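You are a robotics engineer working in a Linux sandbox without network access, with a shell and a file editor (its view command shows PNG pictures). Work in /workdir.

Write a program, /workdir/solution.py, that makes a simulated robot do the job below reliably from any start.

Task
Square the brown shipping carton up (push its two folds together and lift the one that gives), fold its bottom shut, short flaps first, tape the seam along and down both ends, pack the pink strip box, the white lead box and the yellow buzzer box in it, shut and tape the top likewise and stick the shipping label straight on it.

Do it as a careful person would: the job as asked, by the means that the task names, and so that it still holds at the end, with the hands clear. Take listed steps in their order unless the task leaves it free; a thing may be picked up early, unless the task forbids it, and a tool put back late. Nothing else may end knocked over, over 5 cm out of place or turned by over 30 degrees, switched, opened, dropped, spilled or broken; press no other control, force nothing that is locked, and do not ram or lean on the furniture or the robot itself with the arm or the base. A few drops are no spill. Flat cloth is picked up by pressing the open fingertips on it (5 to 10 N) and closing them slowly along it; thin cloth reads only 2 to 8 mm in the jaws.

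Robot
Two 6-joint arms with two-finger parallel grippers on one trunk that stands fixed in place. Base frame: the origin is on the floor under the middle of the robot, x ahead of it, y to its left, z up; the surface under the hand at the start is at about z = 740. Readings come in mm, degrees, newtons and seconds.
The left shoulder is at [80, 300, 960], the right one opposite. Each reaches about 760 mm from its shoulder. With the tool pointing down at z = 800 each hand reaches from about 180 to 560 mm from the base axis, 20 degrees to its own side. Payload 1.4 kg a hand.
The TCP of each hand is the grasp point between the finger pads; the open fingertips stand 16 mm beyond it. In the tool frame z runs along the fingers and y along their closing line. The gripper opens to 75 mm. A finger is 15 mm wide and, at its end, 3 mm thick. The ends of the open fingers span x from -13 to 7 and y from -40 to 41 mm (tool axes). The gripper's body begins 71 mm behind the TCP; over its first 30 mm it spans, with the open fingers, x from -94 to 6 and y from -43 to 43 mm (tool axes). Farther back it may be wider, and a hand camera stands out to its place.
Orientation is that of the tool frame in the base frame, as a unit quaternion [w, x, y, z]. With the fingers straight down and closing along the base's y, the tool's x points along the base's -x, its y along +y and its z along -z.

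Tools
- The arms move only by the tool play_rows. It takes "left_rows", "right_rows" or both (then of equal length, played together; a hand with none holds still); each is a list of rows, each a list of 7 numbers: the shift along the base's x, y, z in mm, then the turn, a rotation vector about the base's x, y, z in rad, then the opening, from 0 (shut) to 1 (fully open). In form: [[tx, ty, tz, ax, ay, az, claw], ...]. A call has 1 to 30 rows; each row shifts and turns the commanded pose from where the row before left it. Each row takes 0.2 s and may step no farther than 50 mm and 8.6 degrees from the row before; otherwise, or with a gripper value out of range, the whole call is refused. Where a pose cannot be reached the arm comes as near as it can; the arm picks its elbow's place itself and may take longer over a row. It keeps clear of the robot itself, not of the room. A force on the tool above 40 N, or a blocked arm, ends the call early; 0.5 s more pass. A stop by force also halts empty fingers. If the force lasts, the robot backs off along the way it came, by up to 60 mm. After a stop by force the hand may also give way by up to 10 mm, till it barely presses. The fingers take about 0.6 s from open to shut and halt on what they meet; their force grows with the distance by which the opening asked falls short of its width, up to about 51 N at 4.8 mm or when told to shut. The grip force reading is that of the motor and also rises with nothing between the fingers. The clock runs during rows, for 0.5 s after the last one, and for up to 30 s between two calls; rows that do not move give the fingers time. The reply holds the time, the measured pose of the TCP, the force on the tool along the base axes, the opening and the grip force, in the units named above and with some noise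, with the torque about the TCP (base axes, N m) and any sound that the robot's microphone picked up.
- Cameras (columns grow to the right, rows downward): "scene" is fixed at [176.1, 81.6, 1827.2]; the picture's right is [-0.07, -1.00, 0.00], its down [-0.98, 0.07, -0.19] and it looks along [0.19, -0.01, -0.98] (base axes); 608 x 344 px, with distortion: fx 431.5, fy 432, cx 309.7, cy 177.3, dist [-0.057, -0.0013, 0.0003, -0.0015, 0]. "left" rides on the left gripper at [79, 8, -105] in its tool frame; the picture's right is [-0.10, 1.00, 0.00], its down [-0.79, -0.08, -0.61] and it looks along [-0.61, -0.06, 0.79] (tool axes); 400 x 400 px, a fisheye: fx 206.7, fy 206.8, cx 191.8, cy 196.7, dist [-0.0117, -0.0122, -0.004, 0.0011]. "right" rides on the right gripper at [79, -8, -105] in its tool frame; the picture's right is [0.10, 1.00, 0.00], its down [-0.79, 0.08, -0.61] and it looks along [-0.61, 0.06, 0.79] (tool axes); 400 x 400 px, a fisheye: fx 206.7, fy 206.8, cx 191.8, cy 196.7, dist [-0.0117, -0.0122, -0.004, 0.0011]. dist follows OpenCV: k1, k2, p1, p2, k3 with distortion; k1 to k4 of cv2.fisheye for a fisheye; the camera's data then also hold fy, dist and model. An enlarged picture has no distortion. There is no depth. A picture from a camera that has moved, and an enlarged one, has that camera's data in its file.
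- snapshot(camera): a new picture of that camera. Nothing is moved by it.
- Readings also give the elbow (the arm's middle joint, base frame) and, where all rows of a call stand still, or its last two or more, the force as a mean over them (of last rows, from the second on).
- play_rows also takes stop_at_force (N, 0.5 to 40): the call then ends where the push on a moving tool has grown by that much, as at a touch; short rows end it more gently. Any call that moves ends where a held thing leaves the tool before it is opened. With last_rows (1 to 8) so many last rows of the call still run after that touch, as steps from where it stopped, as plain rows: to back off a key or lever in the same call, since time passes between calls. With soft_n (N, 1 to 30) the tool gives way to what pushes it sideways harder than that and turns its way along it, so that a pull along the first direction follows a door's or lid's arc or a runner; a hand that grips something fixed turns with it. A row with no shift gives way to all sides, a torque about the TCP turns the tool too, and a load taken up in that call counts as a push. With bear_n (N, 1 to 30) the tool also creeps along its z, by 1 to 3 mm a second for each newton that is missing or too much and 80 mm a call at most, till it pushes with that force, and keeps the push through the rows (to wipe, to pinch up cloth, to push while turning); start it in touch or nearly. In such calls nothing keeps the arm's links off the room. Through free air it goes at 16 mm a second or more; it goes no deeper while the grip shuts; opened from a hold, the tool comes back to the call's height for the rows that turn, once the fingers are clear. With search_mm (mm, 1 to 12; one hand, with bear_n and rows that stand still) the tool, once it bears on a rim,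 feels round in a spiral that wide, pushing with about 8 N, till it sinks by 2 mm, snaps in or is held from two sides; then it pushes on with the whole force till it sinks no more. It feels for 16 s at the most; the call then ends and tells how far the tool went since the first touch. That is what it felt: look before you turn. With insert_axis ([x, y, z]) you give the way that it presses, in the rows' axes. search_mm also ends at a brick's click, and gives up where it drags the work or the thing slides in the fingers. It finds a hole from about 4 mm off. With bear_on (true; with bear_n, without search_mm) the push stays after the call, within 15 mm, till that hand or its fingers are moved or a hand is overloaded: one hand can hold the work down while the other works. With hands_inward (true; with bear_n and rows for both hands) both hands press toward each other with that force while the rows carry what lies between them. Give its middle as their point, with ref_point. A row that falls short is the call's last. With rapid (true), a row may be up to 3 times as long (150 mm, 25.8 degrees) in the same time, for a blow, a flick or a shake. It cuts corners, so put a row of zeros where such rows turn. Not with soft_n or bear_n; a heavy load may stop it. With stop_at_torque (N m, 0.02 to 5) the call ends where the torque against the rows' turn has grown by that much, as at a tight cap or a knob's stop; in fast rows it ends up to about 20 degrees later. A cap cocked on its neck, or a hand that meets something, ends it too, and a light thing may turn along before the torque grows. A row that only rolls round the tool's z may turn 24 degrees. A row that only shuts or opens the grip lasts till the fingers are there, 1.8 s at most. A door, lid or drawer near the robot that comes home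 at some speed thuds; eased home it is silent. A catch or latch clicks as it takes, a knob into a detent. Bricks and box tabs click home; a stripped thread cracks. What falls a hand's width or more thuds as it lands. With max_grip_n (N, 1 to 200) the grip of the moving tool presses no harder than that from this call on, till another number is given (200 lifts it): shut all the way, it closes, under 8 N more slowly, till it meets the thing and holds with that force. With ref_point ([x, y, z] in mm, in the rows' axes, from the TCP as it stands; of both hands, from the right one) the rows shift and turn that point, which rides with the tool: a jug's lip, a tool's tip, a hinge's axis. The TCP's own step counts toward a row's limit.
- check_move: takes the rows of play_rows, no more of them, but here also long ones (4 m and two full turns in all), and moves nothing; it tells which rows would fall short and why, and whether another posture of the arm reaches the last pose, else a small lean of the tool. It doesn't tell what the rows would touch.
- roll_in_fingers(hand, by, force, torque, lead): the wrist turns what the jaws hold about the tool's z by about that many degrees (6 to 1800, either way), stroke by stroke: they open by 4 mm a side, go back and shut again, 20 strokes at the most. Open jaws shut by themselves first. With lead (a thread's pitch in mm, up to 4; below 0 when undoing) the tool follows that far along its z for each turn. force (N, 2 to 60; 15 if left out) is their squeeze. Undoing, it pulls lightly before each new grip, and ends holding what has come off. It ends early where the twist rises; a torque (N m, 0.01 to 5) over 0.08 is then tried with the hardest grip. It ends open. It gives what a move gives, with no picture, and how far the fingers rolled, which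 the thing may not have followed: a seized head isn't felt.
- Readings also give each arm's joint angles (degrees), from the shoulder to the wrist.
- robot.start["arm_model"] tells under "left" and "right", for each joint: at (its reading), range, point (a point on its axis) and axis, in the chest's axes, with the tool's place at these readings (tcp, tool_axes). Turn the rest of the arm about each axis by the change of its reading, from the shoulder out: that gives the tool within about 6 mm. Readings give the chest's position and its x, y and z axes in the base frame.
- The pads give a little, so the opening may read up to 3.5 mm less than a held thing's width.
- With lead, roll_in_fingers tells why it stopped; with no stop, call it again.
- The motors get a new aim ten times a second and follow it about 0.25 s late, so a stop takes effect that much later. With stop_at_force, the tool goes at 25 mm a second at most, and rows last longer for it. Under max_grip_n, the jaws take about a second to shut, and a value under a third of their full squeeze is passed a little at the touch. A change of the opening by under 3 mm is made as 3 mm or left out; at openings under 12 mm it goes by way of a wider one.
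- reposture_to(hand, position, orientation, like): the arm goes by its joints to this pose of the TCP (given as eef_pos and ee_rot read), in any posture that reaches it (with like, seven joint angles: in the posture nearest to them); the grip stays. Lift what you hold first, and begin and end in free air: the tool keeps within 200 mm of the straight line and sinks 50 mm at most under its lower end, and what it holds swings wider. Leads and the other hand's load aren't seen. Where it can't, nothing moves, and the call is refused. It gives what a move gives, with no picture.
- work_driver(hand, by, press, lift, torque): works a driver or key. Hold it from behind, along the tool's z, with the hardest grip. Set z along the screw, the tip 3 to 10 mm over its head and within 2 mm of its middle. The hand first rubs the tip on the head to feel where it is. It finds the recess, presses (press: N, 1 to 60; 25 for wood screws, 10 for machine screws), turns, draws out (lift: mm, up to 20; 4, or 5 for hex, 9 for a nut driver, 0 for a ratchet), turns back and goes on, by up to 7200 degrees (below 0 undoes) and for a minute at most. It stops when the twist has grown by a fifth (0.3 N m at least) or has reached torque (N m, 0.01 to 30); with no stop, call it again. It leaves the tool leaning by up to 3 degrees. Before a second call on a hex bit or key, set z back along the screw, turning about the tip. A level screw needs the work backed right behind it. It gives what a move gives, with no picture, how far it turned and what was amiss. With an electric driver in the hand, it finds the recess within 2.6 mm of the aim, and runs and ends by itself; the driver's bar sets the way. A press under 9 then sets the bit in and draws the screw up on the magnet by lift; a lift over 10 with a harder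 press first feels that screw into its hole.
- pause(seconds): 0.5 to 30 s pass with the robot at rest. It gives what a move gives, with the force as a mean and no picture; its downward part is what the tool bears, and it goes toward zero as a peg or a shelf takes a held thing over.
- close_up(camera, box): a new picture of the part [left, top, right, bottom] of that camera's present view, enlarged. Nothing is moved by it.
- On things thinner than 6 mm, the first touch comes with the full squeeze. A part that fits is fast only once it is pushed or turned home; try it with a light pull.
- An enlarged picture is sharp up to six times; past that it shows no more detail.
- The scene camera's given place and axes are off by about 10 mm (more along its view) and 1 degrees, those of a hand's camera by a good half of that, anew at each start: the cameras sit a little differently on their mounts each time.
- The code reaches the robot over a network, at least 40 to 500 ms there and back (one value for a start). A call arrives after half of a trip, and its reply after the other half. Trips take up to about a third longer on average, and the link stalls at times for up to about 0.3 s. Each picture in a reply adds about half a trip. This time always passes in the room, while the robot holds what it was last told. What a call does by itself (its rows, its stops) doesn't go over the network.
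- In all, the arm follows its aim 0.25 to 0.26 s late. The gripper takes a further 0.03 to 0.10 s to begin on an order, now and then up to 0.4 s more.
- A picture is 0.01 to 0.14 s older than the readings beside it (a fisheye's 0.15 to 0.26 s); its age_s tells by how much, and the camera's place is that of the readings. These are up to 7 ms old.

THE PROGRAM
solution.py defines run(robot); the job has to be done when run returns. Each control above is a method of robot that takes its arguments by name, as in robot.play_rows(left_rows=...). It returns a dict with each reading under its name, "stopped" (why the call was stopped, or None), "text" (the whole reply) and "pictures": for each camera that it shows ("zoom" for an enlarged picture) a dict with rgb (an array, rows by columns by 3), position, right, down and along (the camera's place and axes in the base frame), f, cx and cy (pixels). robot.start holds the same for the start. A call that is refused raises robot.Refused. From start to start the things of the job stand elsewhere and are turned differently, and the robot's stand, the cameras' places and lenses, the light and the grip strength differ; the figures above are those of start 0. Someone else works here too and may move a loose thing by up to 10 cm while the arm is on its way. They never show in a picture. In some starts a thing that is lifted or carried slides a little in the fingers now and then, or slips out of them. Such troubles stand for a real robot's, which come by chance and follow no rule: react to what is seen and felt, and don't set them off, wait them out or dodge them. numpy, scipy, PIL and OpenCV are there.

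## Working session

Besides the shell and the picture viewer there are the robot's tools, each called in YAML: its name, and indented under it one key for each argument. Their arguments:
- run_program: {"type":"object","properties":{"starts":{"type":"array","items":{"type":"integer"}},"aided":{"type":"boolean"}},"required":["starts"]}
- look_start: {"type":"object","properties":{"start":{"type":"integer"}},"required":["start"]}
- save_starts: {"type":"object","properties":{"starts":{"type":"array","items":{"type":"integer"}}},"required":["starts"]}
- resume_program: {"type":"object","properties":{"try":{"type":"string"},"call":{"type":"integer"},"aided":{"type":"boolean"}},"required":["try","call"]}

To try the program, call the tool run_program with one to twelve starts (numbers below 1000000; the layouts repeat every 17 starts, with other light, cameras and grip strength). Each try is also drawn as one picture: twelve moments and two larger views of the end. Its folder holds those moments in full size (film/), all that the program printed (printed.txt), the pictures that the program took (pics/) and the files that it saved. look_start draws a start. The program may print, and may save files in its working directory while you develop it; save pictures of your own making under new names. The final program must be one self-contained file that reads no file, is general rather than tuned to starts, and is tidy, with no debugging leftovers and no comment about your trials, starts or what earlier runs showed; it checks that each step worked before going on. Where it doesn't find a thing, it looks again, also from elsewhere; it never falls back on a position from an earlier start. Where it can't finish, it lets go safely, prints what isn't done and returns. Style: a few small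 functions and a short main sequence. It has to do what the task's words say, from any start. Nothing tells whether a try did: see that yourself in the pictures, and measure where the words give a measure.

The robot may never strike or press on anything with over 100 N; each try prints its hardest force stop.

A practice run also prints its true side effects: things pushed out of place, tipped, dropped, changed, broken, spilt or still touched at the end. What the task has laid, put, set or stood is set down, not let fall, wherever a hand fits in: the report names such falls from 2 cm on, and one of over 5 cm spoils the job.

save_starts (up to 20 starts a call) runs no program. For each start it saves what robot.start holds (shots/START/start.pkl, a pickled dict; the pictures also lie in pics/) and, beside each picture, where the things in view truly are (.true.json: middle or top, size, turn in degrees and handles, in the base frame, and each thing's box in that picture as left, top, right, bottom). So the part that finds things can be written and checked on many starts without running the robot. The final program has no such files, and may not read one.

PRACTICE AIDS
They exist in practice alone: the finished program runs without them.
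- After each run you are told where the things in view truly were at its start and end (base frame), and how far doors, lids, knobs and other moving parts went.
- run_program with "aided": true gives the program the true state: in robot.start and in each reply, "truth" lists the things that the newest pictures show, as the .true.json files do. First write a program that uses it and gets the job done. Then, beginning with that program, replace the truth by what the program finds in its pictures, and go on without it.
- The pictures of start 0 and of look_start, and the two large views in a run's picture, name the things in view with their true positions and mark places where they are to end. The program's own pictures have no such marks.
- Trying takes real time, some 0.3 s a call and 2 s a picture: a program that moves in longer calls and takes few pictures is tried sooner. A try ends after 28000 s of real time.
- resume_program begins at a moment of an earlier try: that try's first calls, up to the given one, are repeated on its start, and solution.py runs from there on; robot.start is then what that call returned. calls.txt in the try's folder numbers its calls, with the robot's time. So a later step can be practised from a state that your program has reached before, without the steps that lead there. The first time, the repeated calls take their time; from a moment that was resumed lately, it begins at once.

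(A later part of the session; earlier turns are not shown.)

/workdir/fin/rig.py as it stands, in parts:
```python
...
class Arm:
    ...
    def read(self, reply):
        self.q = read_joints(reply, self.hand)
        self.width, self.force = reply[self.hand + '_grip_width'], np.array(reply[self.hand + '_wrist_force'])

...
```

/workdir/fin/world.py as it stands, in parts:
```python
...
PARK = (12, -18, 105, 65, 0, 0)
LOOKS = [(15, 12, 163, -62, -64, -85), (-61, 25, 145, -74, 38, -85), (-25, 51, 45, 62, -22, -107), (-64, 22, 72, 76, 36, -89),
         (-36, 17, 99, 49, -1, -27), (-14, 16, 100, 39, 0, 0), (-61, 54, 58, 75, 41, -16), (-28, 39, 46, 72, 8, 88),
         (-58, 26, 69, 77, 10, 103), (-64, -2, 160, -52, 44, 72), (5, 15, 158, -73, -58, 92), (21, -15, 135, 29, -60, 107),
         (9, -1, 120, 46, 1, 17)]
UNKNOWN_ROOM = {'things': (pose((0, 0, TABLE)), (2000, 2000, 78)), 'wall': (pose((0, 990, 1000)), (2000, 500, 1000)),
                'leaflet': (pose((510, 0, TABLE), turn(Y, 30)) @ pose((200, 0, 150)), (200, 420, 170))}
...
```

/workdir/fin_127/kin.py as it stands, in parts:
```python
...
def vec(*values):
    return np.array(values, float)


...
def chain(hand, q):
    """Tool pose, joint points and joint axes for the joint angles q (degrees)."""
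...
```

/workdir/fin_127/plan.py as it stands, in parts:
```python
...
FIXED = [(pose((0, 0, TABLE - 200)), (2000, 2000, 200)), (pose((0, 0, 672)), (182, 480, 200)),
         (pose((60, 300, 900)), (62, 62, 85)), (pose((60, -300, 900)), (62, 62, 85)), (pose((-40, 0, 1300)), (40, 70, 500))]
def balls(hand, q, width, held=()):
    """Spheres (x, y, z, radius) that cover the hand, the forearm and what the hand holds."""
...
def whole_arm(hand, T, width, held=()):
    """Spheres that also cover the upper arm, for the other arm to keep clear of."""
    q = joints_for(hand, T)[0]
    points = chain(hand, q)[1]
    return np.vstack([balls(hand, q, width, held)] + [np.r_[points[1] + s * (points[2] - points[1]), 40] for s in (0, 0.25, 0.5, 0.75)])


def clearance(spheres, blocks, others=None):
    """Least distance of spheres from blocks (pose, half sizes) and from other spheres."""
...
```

```bash
cd /workdir && cat fin/world.py
```

```text
from hands import *
from cal import *
from track import *

PARK = (12, -18, 105, 65, 0, 0)
LOOKS = [(15, 12, 163, -62, -64, -85), (-61, 25, 145, -74, 38, -85), (-25, 51, 45, 62, -22, -107), (-64, 22, 72, 76, 36, -89),
         (-36, 17, 99, 49, -1, -27), (-14, 16, 100, 39, 0, 0), (-61, 54, 58, 75, 41, -16), (-28, 39, 46, 72, 8, 88),
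         (-58, 26, 69, 77, 10, 103), (-64, -2, 160, -52, 44, 72), (5, 15, 158, -73, -58, 92), (21, -15, 135, 29, -60, 107),
         (9, -1, 120, 46, 1, 17)]
UNKNOWN_ROOM = {'things': (pose((0, 0, TABLE)), (2000, 2000, 78)), 'wall': (pose((0, 990, 1000)), (2000, 500, 1000)),
                'leaflet': (pose((510, 0, TABLE), turn(Y, 30)) @ pose((200, 0, 150)), (200, 420, 170))}
BULK = {'flat': ((0, 0, 0), FLAT), 'gun': ((0, 0, 0), vec(307, 125, 58)), 'label': ((13, 0, -38), vec(142, 118, 78)),
        **{name: ((0, 0, 0), size) for name, size in BOXES.items()}}
NONE = np.zeros(3)
FAIR_FIT = 0.06


def go_to_posture(rig, hand, q=PARK):
    side = SIDE[hand]
    rig.travel(hand, chain(hand, vec(*q) * (side, 1, 1, 1, side, side))[0], 1, speed=220, spin=40)


def close_up(rig, point, radius):
    """The scene camera's enlarged picture of a place, in a list that is empty if it does not see the place."""
    middle, size = rig.scene.project(point), vec(*rig.scene.rgb.shape[1::-1])
    half = size / size[1] * radius * scale_at(rig.scene, point)
    low, high = (middle - half).clip(0, size), (middle + half).clip(0, size)
    return [rig.look('scene', np.r_[low, high])] if (high - low > half).all() else []


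def glance(rig, point, radius=190):
    """Pictures of a place from all the cameras that face it, except those of hands that are bent by pressing."""
    views = close_up(rig, point, radius)
    for hand, arm in rig.arms.items():
        sight = apply(inv(arm.at()), point) - (79, 0, -105)
        if unit(sight) @ (-0.61, 0, 0.79) > 0.5 and np.linalg.norm(sight) < 560 and np.linalg.norm(arm.push) < 10 and not arm.adrift:
            views.append(rig.look(hand))
    return views


def look_round(rig, hands, postures=LOOKS):
    views = []
    for hand in hands:
        for q in postures:
            go_to_posture(rig, hand, q)
            views.append(rig.look(hand))
        go_to_posture(rig, hand)
    return views


def remember(rig, name, T):
    shift, size = BULK[name]
    rig.things[name], rig.blocks[name] = T, (T @ pose(shift), size / 2)
    return T


def free_hands(rig):
    return [hand for hand, arm in rig.arms.items() if not arm.held and not arm.push.any() and (arm.claw > 0 or arm.width < 1)]


def bring_camera(rig, hand, point, facing=Z):
    """Bring a hand's camera to where it sees a place that faces this way; tells whether it could."""
    def viewpoint(way):
        sight = slanted(*way[:2])
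        R = axes(sight, x=turn(sight, way[2]) @ -Z) @ turn(Y, 18)
        return pose(point - way[3] * sight - R @ (79, 0, -105), R)

    def worth(way):
        easy = ease(rig, hand, [viewpoint(way)], solid(rig), 75)
        return easy if easy < 0 else min(easy, room(balls(hand, joints_for(hand, viewpoint(way))[0], 75)) + 6)
    room, ways = rig.room(hand), itertools.product(range(-180, 180, 20), (15, 35, 50, 62), (0, -40, 40, -80, 80), (230, 280, 340))
    way, value = choose(ways, lambda w: 25 * (1 + slanted(*w[:2]) @ facing) + 0.02 * w[3], worth)
    log('camera', hand, way, '%.0f %.2f' % (value, -slanted(*way[:2]) @ facing))  #D
    if value > 0:
        rig.travel(hand, viewpoint(way), 1)
    return value > 0


def searches(rig, near, radius):
    """Pictures for finding a thing, ever more thoroughly, each with the pose round which to search."""
    if near is not None:
        yield glance(rig, near[:3, 3], radius), near
        for hand in sorted(free_hands(rig), key=lambda hand: -SIDE[hand] * near[1, 3])[:1]:
            bring_camera(rig, hand, near[:3, 3])
            yield glance(rig, near[:3, 3], radius + 110), near
    views = look_round(rig, free_hands(rig), LOOKS[2:9]) + [rig.look('scene')]
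    yield views, near
    yield views, None


def locate(rig, name):
    """Look at a thing again; if it is not where it was, look for it from elsewhere."""
    for views, near in searches(rig, rig.things.get(name), 200 if name in ('flat', 'gun') else 130):
        T = FINDERS[name](rig, views, near)
        noted(rig, name, views, T)  #D
        if T is not None:
            return remember(rig, name, T)
    raise Failed('cannot find the ' + name)


def survey(rig):
    """Look round with all cameras, calibrate the robot by what they see, and find the room and the things."""
    rig.blocks = dict(UNKNOWN_ROOM)
    for hand in SIDE:
        go_to_posture(rig, hand)
    rig.scene = rig.look('scene')
    views = [rig.scene]
    for place in ((740, 100, 880), (740, -100, 880), (390, 30, 745), (560, -380, 800), (450, 300, 770)):
        views += close_up(rig, vec(*place), 150)
    views += look_round(rig, SIDE)
    marks = calibrate(rig, [view for view in views if view.camera == 'scene' or np.abs(view.arms[view.camera].strain()).max() < 1.5])
    for arm in rig.arms.values():
        arm.aim = arm.at()
    rig.edge, rig.wall = find_table(views)
    rig.blocks = {'wall': (pose((0, rig.wall + 500, 1000)), (2000, 500, 1000)), 'leaflet': find_leaflet(marks)}
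    for name, find in FINDERS.items():
        T = find(rig, views, None)
        if T is not None:
            remember(rig, name, T)
    align(rig, views, dict(rig.things))  #D
    for name in FINDERS.keys() - rig.things.keys():
        locate(rig, name)
    rig.last_seen = flat_carton(rig.things.pop('flat'))
    note_carton(rig, rig.last_seen)
    del rig.blocks['flat']


def note_carton(rig, carton):
    rig.carton, rig.blocks['carton'] = carton, carton.block()
    return carton.S


def see_carton(rig, *loose, **angles):
    """Measure where the carton is, and those of its angles that may have changed."""
    guess = rig.carton.changed(**angles)
    note_carton(rig, guess)
    views = glance(rig, guess.block()[0][:3, 3])
    carton, fit = track(views, guess, loose)
    tracked(rig, views, guess, loose, carton, fit)  #D
    if fit <= FAIR_FIT and len(views) > 1:
        carton, fit = track(views[:1], guess, loose)
        tracked(rig, views[:1], guess, loose, carton, fit)  #D
        fit -= 0.2
    check(fit > FAIR_FIT, 'the carton is not as it should be')
    rig.last_seen = carton
    return note_carton(rig, carton)


def find_carton(rig):
    """Search for the carton, which may be as it was last seen, as it was meant to be, or flat."""
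    for views, near in searches(rig, rig.carton.block()[0], 260):
        flat = find_flat(rig, views, None) if near is None and rig.last_seen.lies() else None
        guesses = [rig.carton, rig.last_seen] if flat is None else [flat_carton(flat)]
        loose = [('walls',) if guess.lies() else FLAPS + ('walls',) * (guess.angles['other'] == 0) for guess in guesses]
        carton, fit = max((track(views, *way) for way in zip(guesses, loose)), key=lambda found: found[1])
        tracked(rig, views, guesses[0], loose[0], carton, fit)  #D
        if fit > 2 * FAIR_FIT:
            rig.last_seen = carton
            return note_carton(rig, carton)
    raise Failed('cannot find the carton')


def solid(rig, *skip):
    return FIXED + [block for name, block in rig.blocks.items() if name not in skip]


def ease(rig, hand, poses, blocks, width=30, held=()):
    """The least of the degrees that the joints keep from their ends and of the millimetres that the hand keeps from blocks."""
    least = np.inf
    for T in poses:
        least = min(least, rig.arms[hand].comfort(T))
        if least > -5:
            spheres = balls(hand, joints_for(hand, T)[0], width, held)
            least = min(least, clearance(spheres, blocks[1:]) + 6, clearance(spheres[4:], blocks[:1]) + 6)
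    return least


def choose(options, cost, worth, enough=10):
    """The option whose worth, counted up to what is enough, most exceeds its cost; and that worth."""
    best = (-np.inf, None, None)
    for option in sorted(options, key=cost):
        if enough - cost(option) <= best[0]:
            break
        value = min(enough, worth(option))
        best = max(best, (value - cost(option), option, value), key=lambda b: b[0])
    return best[1:]


def site(rig, usual, poses, swivels=(0,), further=lambda S, blocks: np.inf):
    """The place near the usual one at which a carton stands free and the hands best take their poses; and a test for places that will do."""
    blocks = solid(rig, 'carton', *BOXES)

    def worth(S):
        rim = np.vstack([a + (np.roll(a, 1, 0) - a) * s for a in Carton(S, **usual.angles).corners() for s in (0, 0.5)])
        room = min(clearance(np.c_[rim, np.zeros(len(rim))], blocks[1:]) - 4, rim[:, 0].mean() - rig.edge - 70, further(S, blocks))
        room = room if usual.lies() else min(room, rim[:, 0].min() - rig.edge + 38)
        return room if room < -15 else min(room, *(ease(rig, hand, own, blocks) for hand, own in poses(S).items()))
    changes = itertools.product(range(-80, 61, 10), range(-80, 61, 20), swivels)
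    change, value = choose(changes, lambda c: 0.05 * np.linalg.norm(vec(*c) * (1, 1, 2)), lambda c: worth(slid(usual.S, c)))
    log('site', change, 'worth %.0f' % value)  #D
    goal = slid(usual.S, change)
    return goal, lambda S: (gap(S, goal) < vec(9, 3)).all() or (gap(S, goal) < vec(32, 9)).all() and worth(S) > value - 6


def reach(rig, poses, claw, *loose):
    """Bring the hands to their poses near the carton; they follow if it turns out to have moved."""
    for _ in range(4):
        S = rig.carton.S
        for hand, T in poses(S).items():
            rig.travel(hand, T, claw[hand] if isinstance(claw, dict) else claw)
        rig.settle(*poses(S))
        if (gap(S, see_carton(rig, *loose)) < vec(14, 7)).all():
            return rig.carton.S
    raise Failed('the carton does not stay in place')


def reach_thing(rig, hand, name, hover, claw):
    """Bring a hand to its pose near a thing and look again; gives the thing's pose, or None if it has moved."""
    T = rig.things[name]
    rig.travel(hand, T @ hover, claw)
    rig.settle(hand)
    seen = locate(rig, name)
    if name in BOXES and seen[:3, 0] @ T[:3, 0] < 0:
        seen = remember(rig, name, slid(seen, (0, 0, 180)))
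    return seen if (gap(T, seen) < vec(14, 10)).all() else None


def lift(rig, *hands, by=45 * Z):
    """Take hands off their work; one that is far out leans as it rises, so that it stays within reach."""
    def raised(arm, lean):
        T = shifted(arm.aim, by)
        return about(T[:3, 3], np.cross(T[:3, 3] - arm_base(arm.hand), Z), lean * by[2]) @ T
    leans = {hand: choose((0, 0.07, 0.14, 0.2), lambda lean: 15 * lean, lambda lean: rig.arms[hand].comfort(raised(rig.arms[hand], lean)), 5)[0] for hand in hands}
    rig.relax(*hands)
    rig.move({hand: raised(rig.arms[hand], leans[hand]) for hand in hands}, push=dict.fromkeys(hands, NONE))


def arrived(rig, hand):
    """Whether a hand that went down got to its aim, rather than onto something."""
    arm = rig.arms[hand]
    off = arm.at()[:3, 3] - arm.aim[:3, 3]
    log('    arrived', off)  #D
    return off[2] < 7 and np.hypot(*off[:2]) < 9
```

```bash
cd /workdir && grep -v "spy\|score\| gun \| label \| yellow \| pink \| white \|^STOP  " runs/135_start120/log.txt | cut -c1-170 | sed -n 15,70p; cat fin/handle.py | sed -n 150,240p
```

```text
   #40 t438 slr [387.1 -92.3 918. ] yaw 0.1 tip 0 w=74 n=0 f=0 l=0 r=0 fit 0.29 | off [ 2.4 -0.7] 0.7 l-5 tip 0
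   #41 t451 slr [ 397.9 -165.8  918. ] yaw -1.7 tip 0 w=125 n=0 f=0 l=0 r=0 fit 0.23 | off [ 1.6 -1.9] 1.2 l-5 tip 0
UNREACHABLE right [ 483.9 -265.2  973.9] (array([ -5.9,  37.6,  59. ,  88.1,  41.8, -97.1]), np.float64(-0.143647844747548))
   #42 t460 slr [ 403.6 -176.3  918. ] yaw 0.0 tip 0 w=78 n=0 f=0 l=0 r=0 fit 0.15 | off [-0.8  2.5] 0.7 l-5 tip 4
   #48 t471 slr [ 404.3 -178.6  918. ] yaw 0.2 tip 0 w=77 n=0 f=0 l=9 r=0 fit 0.15 | off [-0.5  2.4] 0.9 l+4 tip 4
UNREACHABLE left [ 462.6 -100.4  991.1] (array([-45.6,  60.5,  13.8,  76.9,  -8. ,  45.6]), np.float64(-9.696071355698612))
MISHAP the left hand cannot reach its place call 373 
UNREACHABLE right [ 483.  -259.9  975.3] (array([ -5.7,  37.6,  59.2,  88.3,  43.3, -96.9]), np.float64(-0.2822328620325578))
UNREACHABLE right [ 482.8 -294.4 1051.6] (array([ -11.4,   28.3,   57.5,   89.8,   45.7, -104.8]), np.float64(-1.8056692716258738))
UNREACHABLE right [ 468.1 -301.9 1052.9] (array([-11.5,  24.7,  61.1,  87.9,  42.2, -96.8]), np.float64(0.1138650537662329))
   #66 t504 sr [ 402.  -181.5  918. ] yaw -1.3 tip 0 w=78 n=-3 f=3 l=9 r=2 fit 0.41 | off [ 2.8 -1.1] -1.8 f+5 tip 0
camera right (0, 15, 80, 230) 10 0.97
UNREACHABLE right [ 479.  -282.1 1024.9] (array([ -8.3,  41.7,  40.1, 104.4,  41.6, -99.3]), np.float64(-16.414793229855036))
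MISHAP the right hand cannot reach its place call 555 
   #137 t659 sr [ 217.1 -375.   918. ] yaw 12.2 tip 0 w=-11 n=-16 f=5 l=24 r=-10 fit -0.41 | off [-145.8 -517.8] 62.7 w-92 n-15 r-9 tip 0
camera right (-40, 15, 40, 280) 10 0.97
   #141 t676 sr [ 256.7 -244.4  918. ] yaw 1.6 tip 0 w=-1 n=-3 f=4 l=4 r=-1 fit -0.23 | off [-106.2 -387.2] 52.1 w-82 l-23 tip 0
STOP stopped in row 2 (left hand): the arm was blocked (hand on the other arm); the commanded pose is now the measured one [('left', '1', '13.0')] []
UNREACHABLE left [ 375.3  -51.7 1005.8] (array([-62.3,  52.9,  31.4,  86. ,  45.7,  -5.8]), np.float64(2.0336165483187756))
MISHAP an arm cannot get any farther call 977 
UNREACHABLE left [ 355.2  -67.7 1004.8] (array([-65.9,  53.3,  31.5,  86.7,  49.6, -15.4]), np.float64(1.25823745391925))
UNREACHABLE left [ 318.5  -79.  1076.8] (array([-71.4,  44.3,  31.7,  87.5,  54. , -23. ]), np.float64(0.5381312689161177))
UNREACHABLE left [ 344.1  -47.4 1080.4] (array([-66. ,  40.1,  36.7,  85.9,  50.4, -21.5]), np.float64(2.0554627898878124))
ANCHOR left False [ 0.5  0.5 -0.9  1.3 -2.5  1.7] time: 1220.8
left_eef_pos: [304.2, 355.7, 1048.3]
left_ee_rot: [0.24, -0.094, 0.966, 0.023]
left_wrist_force: [-1.5, -1.4, -2.4]
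left_torque: [0.03, -0.03, 0.03]
left_grip_width: 75.0
left_grasp_force
   #488 t1231 sr [ 198.4 -373.7  918. ] yaw 15.9 tip 0 w=-17 n=-8 f=5 l=7 r=-6 fit -0.45 | off [-239.7 -631.7] 74.4 w-99 n-7 l-20 r-7 tip 0
camera right (-40, 15, 40, 280) 10 0.97
   #492 t1249 sr [ 292.7 -489.7  918. ] yaw -0.8 tip 0 w=2 n=-3 f=3 l=8 r=2 fit -1.23 | off [-145.4 -747.7] 57.7 w-81 l-19 tip 0
STOP stopped in row 2 (left hand): the force on the tool passed its limit at 96 N (the readings are from after the stop) (hand on the other arm); the commanded pose is no
ANCHOR left False [ 0.4 -0.1 -0.8 -0.3 -0.6  0.5] time: 1361.7
left_eef_pos: [541.4, 123.6, 1028.4]
left_ee_rot: [0.132, 0.836, 0.515, 0.137]
left_wrist_force: [-3.0, 0.3, -1.7]
left_torque: [0.04, 0.01, 0.0]
left_grip_width: 75.0
left_grasp_force: 0
   #594 t1446 lllllllrrrrrrrs [ 158.8 -315.2  918. ] yaw 0.3 tip 0 w=-12 n=-6 f=5 l=-4 r=9 fit -0.47 | off [-363.2 -651.5] 46.4 w-98 n-4 f+6 l-32 r+8 tip 0
   #595 t1446 lllllllrrrrrrrs [ 158.8 -315.2  918. ] yaw 0.3 tip 0 w=-12 n=-6 f=5 l=-4 r=9 fit -0.47 | off [-363.2 -651.5] 46.4 w-98 n-4 f+6 l-32 r+8 tip 0
MISHAP cannot find the carton call 1530 
FAILED cannot find the carton call 1546
    tried = set()
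    for _ in range(12):
        boxes = {name: B for name, B in rig.things.items() if name in BOXES}
        awkward = [name for name, B in boxes.items() if B[2, 3] > TABLE + 40]
        awkward = awkward or [name for name, B in boxes.items() if not out_of_the_way(name, B) or packing_grip(rig, name, B)[1] < 3]
        if not awkward:
            return
        plans = ((name, parking(rig, name, tried)) for name in sorted(awkward, key=lambda name: -rig.things[name][1, 3]))
        name, plan = next(((name, plan) for name, plan in plans if plan), (awkward[0], None))
        if plan is None:
            drag_box(rig, name)
        elif pick(rig, name, plan[0]):
            put(rig, name, plan[1])
    raise Failed('the boxes could not be moved aside')


def gun_bulk(G):
    return np.c_[apply(G, GUN_BALLS[:, :3]), GUN_BALLS[:, 3]]


def turning_grip(rig, *places):
    """The grip by which the gun is best moved between these places."""
    grips = {tilt: tool((-58, -17, -6), slanted(0, tilt), x=-X, point=NONE) for tilt in range(-5, 51, 5)}
    tilt, value = choose(grips, lambda tilt: 0.1 * abs(tilt - 25), lambda tilt: min(grip_ease(rig, 'gun', G, grips[tilt], 'carton') for G in places))
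    log('turning grip', tilt, '%.0f' % value)  #D
    return grips[tilt]


def shift_gun(rig, goal, grip):
    """Set the gun, which lies on its side, down elsewhere."""
    if pick(rig, 'gun', grip):
        G = rig.things['gun']
        rig.gun_home = G if rig.gun_home is None else rig.gun_home
        rig.move({'right': [shifted(blend(G, goal, s) @ grip, 30 * Z) for s in (0.25, 0.5, 0.75, 1)]})
        put(rig, 'gun', goal)


def gun_stand(rig, turning):
    """A place near the gun from which the hand can take it the way that taping needs; None if its present place will do."""
    home, blocks = rig.things['gun'], solid(rig, 'gun', 'carton')

    def worth(change, grips=(turning, GRIP_TO_TAPE)):
        G = slid(home, change)
        parts = gun_bulk(G)
        fits = min(-315 - (parts[:, 1] + parts[:, 3]).max(), parts[3, 0] - rig.edge - 70, parts[2, 0] - rig.edge, parts[:, 1].min() - rig.wall + 1270) + 10
        fits = min(fits, clearance(parts, blocks[1:]) - 5, *(clearance(gun_bulk(blend(home, G, s)), blocks[1:]) - min(5, clearance(gun_bulk(home), blocks[1:])) + 10 for s in (0.2, 0.4, 0.7)))
        return fits if fits < 0 else min(fits, *(grip_ease(rig, 'gun', G, grip, 'carton') for grip in grips))
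    here = worth((0, 0, 0), [GRIP_TO_TAPE])
    if here < 3:
        change, value = choose(itertools.product(range(-220, 81, 20), range(-140, 161, 20), range(-20, 91, 10)), lambda c: 0.02 * np.linalg.norm(c), worth)
        log('gun stand', change, '%.0f -> %.0f' % (here, value))  #D
        return slid(home, change) if value > here + 8 else None


def take_gun(rig):
    """Pick the gun up the way that taping needs, after turning it on the table if need be."""
    for _ in range(7):
        turning = turning_grip(rig, rig.things['gun'])
        stand = gun_stand(rig, turning)
        if stand is not None:
            shift_gun(rig, stand, turning)
        elif pick(rig, 'gun', GRIP_TO_TAPE):
            rig.gun_home = rig.things['gun'] if rig.gun_home is None else rig.gun_home
            return
    raise Failed('the tape gun could not be picked up')


def see_gun_in_hand(rig):
    """Measure how the gun sits in the fingers."""
    arm, view = rig.arms['right'], rig.look('right')
    view.arms['right'].carry(None)
    grip = inv(held_gun(view, arm.at() @ inv(GRIP_TO_TAPE))) @ arm.at()
    log('    gun sits', apply(GRIP_TO_TAPE @ inv(grip), ROLLER) - ROLLER, gap(grip, GRIP_TO_TAPE))  #D
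    check((gap(grip, GRIP_TO_TAPE) < vec(20, 11)).all(), 'the tape gun has slid in the fingers')
    arm.carry('gun', grip, *HANDLING['gun'].load)


def put_gun_back(rig):
    for _ in range(5):
        if rig.gun_home is None or (gap(rig.things['gun'], rig.gun_home) < vec(20, 10)).all():
            del rig.things['gun']
            return
        shift_gun(rig, rig.gun_home, turning_grip(rig, rig.gun_home, rig.things['gun']))
    raise Failed('the tape gun is not back in its place')
```

View /workdir/runs/135_start120/film.png

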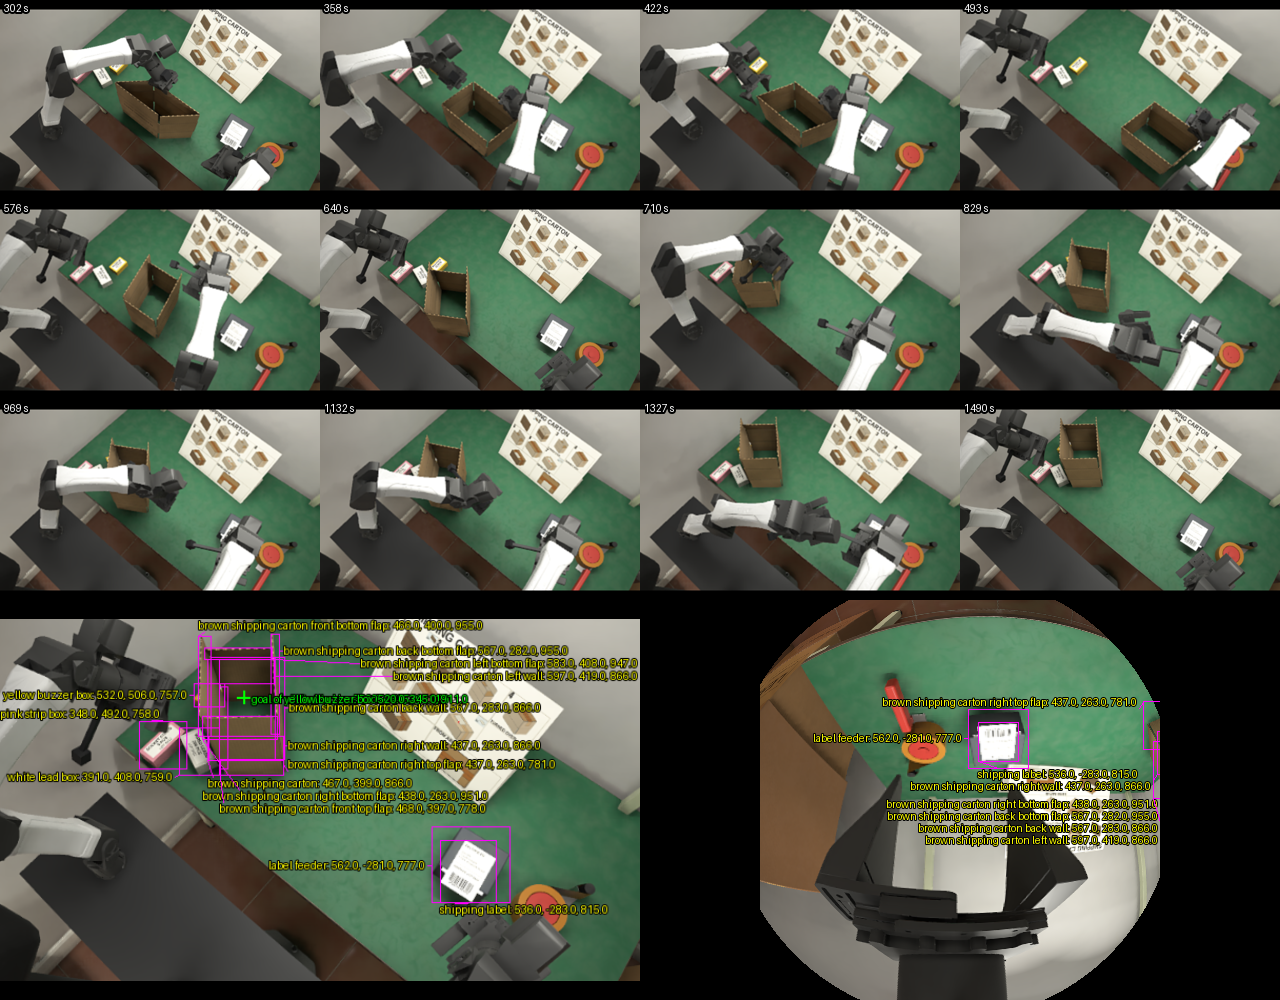

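```bash
cd /workdir && cat fin/plan.py; sed -n 1,150p fin/handle.py
```

```text
from kin import *

TABLE = 740.0
FIXED = [(pose((0, 0, TABLE - 200)), (2000, 2000, 200)), (pose((0, 0, 672)), (182, 480, 200)),
         (pose((60, 300, 900)), (62, 62, 85)), (pose((60, -300, 900)), (62, 62, 85)), (pose((-40, 0, 1300)), (40, 70, 500))]


def balls(hand, q, width, held=()):
    """Spheres (x, y, z, radius) that cover the hand, the forearm and what the hand holds."""
    T, points, _ = chain(hand, q)
    finger = [(-3, 2, 9, 8), (-7, 6, -12, 13), (-10, 12, -38, 17), (-38, 10, -45, 15), (-10, 24, -72, 20), (-72, 16, -72, 20)]
    own = [(x, s * (y + width / 2), z, r) for x, y, z, r in finger for s in (1, -1)]
    own += [(x, y, -86, 21) for x in (-9, -44, -79) for y in (-28, 28)]
    own += [(79, 8 * SIDE[hand], -105, 22), (38, 0, -118, 14), (-44, 0, -130, 38), (-85, 0, -125, 26)]
    own = np.array(own + list(held), float)
    own[:, :3] = apply(T, own[:, :3])
    arm = [np.r_[points[4], 40]] + [np.r_[points[3] + s * (points[2] - points[3]), 40] for s in (0, 0.25, 0.5, 0.75, 1)]
    return np.vstack([own, arm])


def whole_arm(hand, T, width, held=()):
    """Spheres that also cover the upper arm, for the other arm to keep clear of."""
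    q = joints_for(hand, T)[0]
    points = chain(hand, q)[1]
    return np.vstack([balls(hand, q, width, held)] + [np.r_[points[1] + s * (points[2] - points[1]), 40] for s in (0, 0.25, 0.5, 0.75)])


def clearance(spheres, blocks, others=None):
    """Least distance of spheres from blocks (pose, half sizes) and from other spheres."""
    least = np.inf
    for T, half in blocks:
        d = np.abs((spheres[:, :3] - T[:3, 3]) @ T[:3, :3]) - half
        least = min(least, (np.linalg.norm(d.clip(0), axis=1) + d.max(1).clip(None, 0) - spheres[:, 3]).min())
    if others is not None:
        apart = np.linalg.norm(spheres[:, None, :3] - others[:, :3], axis=2) - spheres[:, 3:] - others[:, 3]
        least = min(least, apart.min() - 10)
    return least


def plan_path(start, goal, shape, room, want=22.0):
    """Joint angles from start to goal that keep shape(q) clear by room(spheres), with as few bends as needed."""
    ends = [(shape(q), room(shape(q))) for q in (start, goal)]

    def steps(a, b):
        return np.linspace(a, b, int(np.abs(b - a).max() / 3) + 2)[1:]

    def slack(way, floor):
        least = 0.0
        for q in way[np.argsort(np.arange(len(way)) * 0.618 % 1)]:
            s = shape(q)
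            need = min([want] + [free - 2 + 0.12 * np.abs(s - end).max() for end, free in ends])
            least = min(least, room(s) - need)
            if least <= floor:
                break
        return least
    random = np.random.default_rng(0)
    high = vec((start[0] + goal[0]) / 2, -5, 80, 50, 0, (start[5] + goal[5]) / 2)
    best, score = None, -np.inf
    for k in range(500):
        shares = [(), (0.5,), (0.15, 0.85)][min(k, 1 + k % 2)]
        lift, wide = random.uniform(0, min(1, 0.15 + k / 60)), min(35, 4 + k / 6)
        vias = [start + s * (goal - start) for s in shares]
        vias = [np.clip(q + lift * (high - q) + random.normal(0, wide, 6) * (1, .6, .8, 1, 1, 1), JOINT_LOW + 6, JOINT_HIGH - 6) for q in vias]
        corners = [start] + vias + [goal]
        way = np.vstack([steps(a, b) for a, b in zip(corners, corners[1:])])
        free = slack(way, score)
        if free > score:
            best, score = way, free
        if score >= 0:
            break
    return best, score
from world import *

GUN_BALLS = vec((-135, -17, 0, 22), (-95, -17, 0, 22), (-50, -17, 0, 25), (36, 8, 0, 58), (100, -30, 0, 30), (138, -48, 0, 28))
BOX_PLACES = {'white': ((-50, 14), 34, 10), 'yellow': ((58, 14), -26, -18), 'pink': ((0, -12), 0, -2)}
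Handling = namedtuple('Handling', 'hand width claw squeeze hover height load')
HANDLING = {'gun': Handling('right', 22, 0.75, 200, 80, 30, (GUN_BALLS, 4.7, (20, -5, 0), ROLLER)),
            **{name: Handling('left', size[1] - 1, 1, 25, 60, 52, ([(x * (size[0] / 2 - 25), 0, 0, 30) for x in (-1, 0, 1)], 1.5)) for name, size in BOXES.items()}}


def grip_ease(rig, name, T, grip, *ignored):
    """How easily the hand takes a thing at T with this grip."""
    how = HANDLING[name]
    return ease(rig, how.hand, [shifted(T @ grip, z * Z) for z in (0, how.hover)], solid(rig, name, *ignored), 75 * how.claw)


def pick(rig, name, grip):
    """Lift a thing off the table; tells whether the hand has it."""
    how = HANDLING[name]
    arm, T = rig.arms[how.hand], reach_thing(rig, how.hand, name, shifted(grip, how.hover * Z), how.claw)
    if T is None:
        return False
    for height in (30, 0):
        rig.move({how.hand: shifted(T @ grip, height * Z)}, speed=60)
        rig.settle(how.hand)
    if arrived(rig, how.hand):
        rig.grip({how.hand: 0}, max_grip_n=how.squeeze)
    status(rig, 'grip', [how.hand])  #D
    if abs(arm.width - how.width) > 5:
        rig.grip({how.hand: how.claw}, max_grip_n=200)
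        lift(rig, how.hand, by=how.hover * Z)
        return False
    arm.carry(name, grip, *how.load)
    arm.least_width = how.width - 12
    del rig.blocks[name]
    lift(rig, how.hand, by=how.height * Z)
    return True


def release(rig, name):
    """Take the weight off the hand and open it just enough."""
    how = HANDLING[name]
    arm = rig.arms[how.hand]
    arm.carry(None)
    rig.move({how.hand: shifted(arm.at(), Z)})
    rig.grip({how.hand: how.claw if name == 'gun' else (how.width + 14) / 75}, max_grip_n=200)


def put(rig, name, T):
    """Set a held thing down on the table."""
    how = HANDLING[name]
    goal = T @ rig.arms[how.hand].hold
    rig.travel(how.hand, shifted(goal, how.height * Z), speed=120)
    rig.move({how.hand: shifted(goal, 15 * Z)}, speed=70)
    rig.settle(how.hand)
    rig.move({how.hand: shifted(goal, -4 * Z)}, speed=30)
    release(rig, name)
    remember(rig, name, T)
    lift(rig, how.hand, by=how.hover * Z)
    locate(rig, name)


def let_go(rig):
    """Put back what the hands carry, open them and draw them back."""
    for hand, arm in rig.arms.items():
        if arm.load in HANDLING and arm.width < arm.least_width:
            T = arm.at() @ inv(arm.hold)
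            remember(rig, arm.load, pose((*T[:2, 3], rig.things[arm.load][2, 3]), turn(Z, azimuth_of(T[:3, 0]))))
            arm.carry(None)
        arm.least_width, arm.trim = 0.0, np.zeros(6)
    for hand, arm in sorted(rig.arms.items(), key=lambda item: item[1].load is not None):
        with suppress(Failed):
            rig.move({hand: arm.at()}, push={hand: NONE})
            if arm.load is None:
                rig.grip({hand: max(arm.claw, 0.25)}, max_grip_n=200)
            lift(rig, hand, by=40 * Z - 50 * arm.aim[:3, 2])
        with suppress(Failed):
            if arm.load in HANDLING:
                put(rig, arm.load, rig.things[arm.load])
            if arm.load is None:
                arm.carry(None)
                go_to_posture(rig, hand)


def packing_grip(rig, name, B):
    """The grip on a box at B with which it goes into the carton, and how easily the hand takes it."""
    grips = [pose(R=turn(Z, a)) @ box_grip(BOXES[name], *BOX_PLACES[name][1:]) for a in (0, 180)]
    return max(((grip, grip_ease(rig, name, B, grip)) for grip in grips), key=lambda g: g[1])


def out_of_the_way(name, B):
    corners = apply(B, CUBE * BOXES[name] / 2)
    return corners[:, 1].min() > 280 or corners[:, 0].min() > 570 and corners[:, 1].min() > 100


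def parking(rig, name, tried):
    """A grip on a box, not yet tried, and a free place on the left, out of the carton's way, from which the box can be packed."""
    size, B = BOXES[name], rig.things[name]
    others = [rig.blocks[other] for other in (*BOXES, 'carton') if other != name and other in rig.blocks]

    def grip_for(flip, off, tilt, side):
        grip = box_grip(size, off, tilt)
        return pose(R=turn(Z, flip)) @ about(grip[:3, 3], X, side) @ grip

    def place(spot):
        return pose((*spot[:2], TABLE + size[2] / 2), turn(Z, spot[2]))

    def spot_worth(spot):
        P = place(spot)
        rim = apply(P, block(size))
        if not out_of_the_way(name, P) or rim[:, 0].min() < rig.edge + 10 or clearance(np.c_[rim, np.full(len(rim), 22)], others) < 0:
            return -99
        return min(packing_grip(rig, name, P)[1], grip_ease(rig, name, P, grip))
    grips = [g for g in itertools.product((0, 180), (0, -20, 20), range(-60, 41, 10), (0, -12, 12)) if g[2] + abs(g[3]) < 45 and (name, g[0], g[2]) not in tried]
    way, value = choose(grips, lambda g: 0.04 * abs(g[1]) + 0.06 * abs(g[2]) + 0.3 * abs(g[3]), lambda g: grip_ease(rig, name, B, grip_for(*g)))
    log('parking', name, way, '%.0f' % value)  #D
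    if value > 0:
        grip = grip_for(*way)
        spots = itertools.product(range(240, 641, 20), range(310, 511, 15), range(0, 360, 20))
        spot, room = choose(spots, lambda s: 0.01 * np.hypot(s[0] - B[0, 3], s[1] - 400) + 0.5 * abs(np.sin(np.radians(s[2]))), spot_worth)
        log('     to', spot, '%.0f' % room)  #D
        if room > 0:
            tried.add((name, way[0], way[2]))
            return grip, place(spot)


def drag_box(rig, name):
    """Press on a box that the jaws cannot get round and draw it toward the open table."""
    size, B = BOXES[name], rig.things[name]
    by = 75 * unit(vec(430, 300, B[2, 3]) - B[:3, 3])

    def press(way):
        return aimed(apply(B, (size / 2 - (14, 12, 0)) * (*way[:2], 1)), *way[2:])
    ways = itertools.product((0, -1, 1), (0, -1, 1), range(0, 360, 45), (10, 30, 50), (0, -60, 60))
    way, value = choose(ways, lambda w: abs(w[0]) + abs(w[1]) + 0.05 * w[3], lambda w: ease(rig, 'left', [shifted(press(w), b) for b in (45 * Z, 8 * Z, by + 8 * Z)], solid(rig, name), 0))
    log('drag', name, way, '%.0f' % value)  #D
    check(value > -4, 'the %s box is out of reach' % name)
    rig.travel('left', shifted(press(way), 45 * Z), 0)
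    rig.move({'left': shifted(press(way), 10 * Z)})
    rig.settle('left')
    rig.move({'left': press(way)}, push={'left': -4 * Z}, speed=15)
    rig.firm({'left': [shifted(press(way), s * by) for s in (0.3, 0.6, 1)]}, {'left': 2 * unit(by) - 4 * Z}, {'left': Z}, speed=50)
    lift(rig, 'left', by=70 * Z)
    remember(rig, name, shifted(B, by))
    for other in BOXES.keys() & rig.things.keys():
        locate(rig, other)


def clear_site(rig):
    """Move the boxes that lie on another one, are in the carton's way, or cannot be packed from where they are."""
    tried = set()
```

```bash
cd /workdir && python3 - <<'E'
import os
os.environ['MODS']='kin cam plan rig mask cal see things carton hands track world handle fold job'; exec(open('/workdir/L.py').read())
for q in [PARK]+LOOKS:
    q=vec(*q); b=balls('left',q,75); T=chain('left',q)[0]
    k=np.argmin(b[:,2]-b[:,3])
    print(q,T[:3,3].round(),'low',(b[k]).round(), 'unk %.0f'%clearance(b,FIXED+list(UNKNOWN_ROOM.values()),whole_arm('right',chain('right',vec(*PARK)*(-1,1,1,1,-1,-1))[0],75)))
E
grep -n "t5[0-9][0-9]" runs/135_start120/trace.txt | awk '{print $1,$2,$3,$4}' | uniq -f3 -c | head -20
```

```text
[ 12. -18. 105.  65.   0.   0.] [ 308.  353. 1051.] low [ 307.  393. 1044.    8.] unk 59
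[ 15.  12. 163. -62. -64. -85.] [349. 203. 934.] low [338. 302. 876.  20.] unk 38
[-61.  25. 145. -74.  38. -85.] [344. -73. 940.] low [281. -25. 887.  20.] unk 45
[ -25.   51.   45.   62.  -22. -107.] [531. -31. 968.] low [495. -27. 949.   8.] unk 48
[-64.  22.  72.  76.  36. -89.] [ 294.  -39. 1017.] low [ 285.   -1. 1005.    8.] unk 115
[-36.  17.  99.  49.  -1. -27.] [344.  65. 917.] low [356. 102. 904.   8.] unk 78
[-14.  16. 100.  39.   0.   0.] [449. 203. 924.] low [465. 240. 917.   8.] unk 91
[-61.  54.  58.  75.  41. -16.] [349. -15. 878.] low [335. -35. 846.   8.] unk 20
[-28.  39.  46.  72.   8.  88.] [ 546.  117. 1032.] low [ 515.  130. 1008.    8.] unk 80
[-58.  26.  69.  77.  10. 103.] [ 347.  -24. 1009.] low [333.  12. 996.   8.] unk 135
[-64.  -2. 160. -52.  44.  72.] [328.  83. 961.] low [244.  93. 916.  20.] unk 48
[  5.  15. 158. -73. -58.  92.] [443. 215. 946.] low [384. 267. 893.  20.] unk 55
[ 21. -15. 135.  29. -60. 107.] [388. 294. 985.] low [365. 281. 955.   8.] unk 43
[  9.  -1. 120.  46.   1.  17.] [334. 359. 915.] low [335. 320. 903.   8.] unk 55
      2 101:396 t501.1 5 send<move<travel
      1 103:401 t504.3 0 glance<searches<find_carton
      3 104:407 t509.7 5 send<move<travel
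      1 107:414 t515.1 0 glance<searches<locate
      3 108:416 t517.4 5 send<move<travel
      1 111:422 t522.5 0 look_round<searches<locate
      3 112:424 t524.7 5 send<move<travel
      1 115:430 t530.1 0 look_round<searches<locate
      2 116:432 t532.3 5 send<move<travel
      1 118:436 t535.9 0 look_round<searches<locate
      1 119:438 t537.8 4 send<move<travel
      1 120:440 t539.3 0 look_round<searches<locate
      3 121:442 t541.5 5 send<move<travel
      1 124:448 t547.2 0 look_round<searches<locate
      3 125:450 t549.4 5 send<move<travel
      1 128:456 t554.8 0 look_round<searches<locate
      2 129:458 t556.9 5 send<move<travel
      1 131:462 t559.7 0 look_round<searches<locate
      9 132:464 t561.8 5 send<move<travel
      1 141:482 t578.9 0 look_round<searches<locate
```

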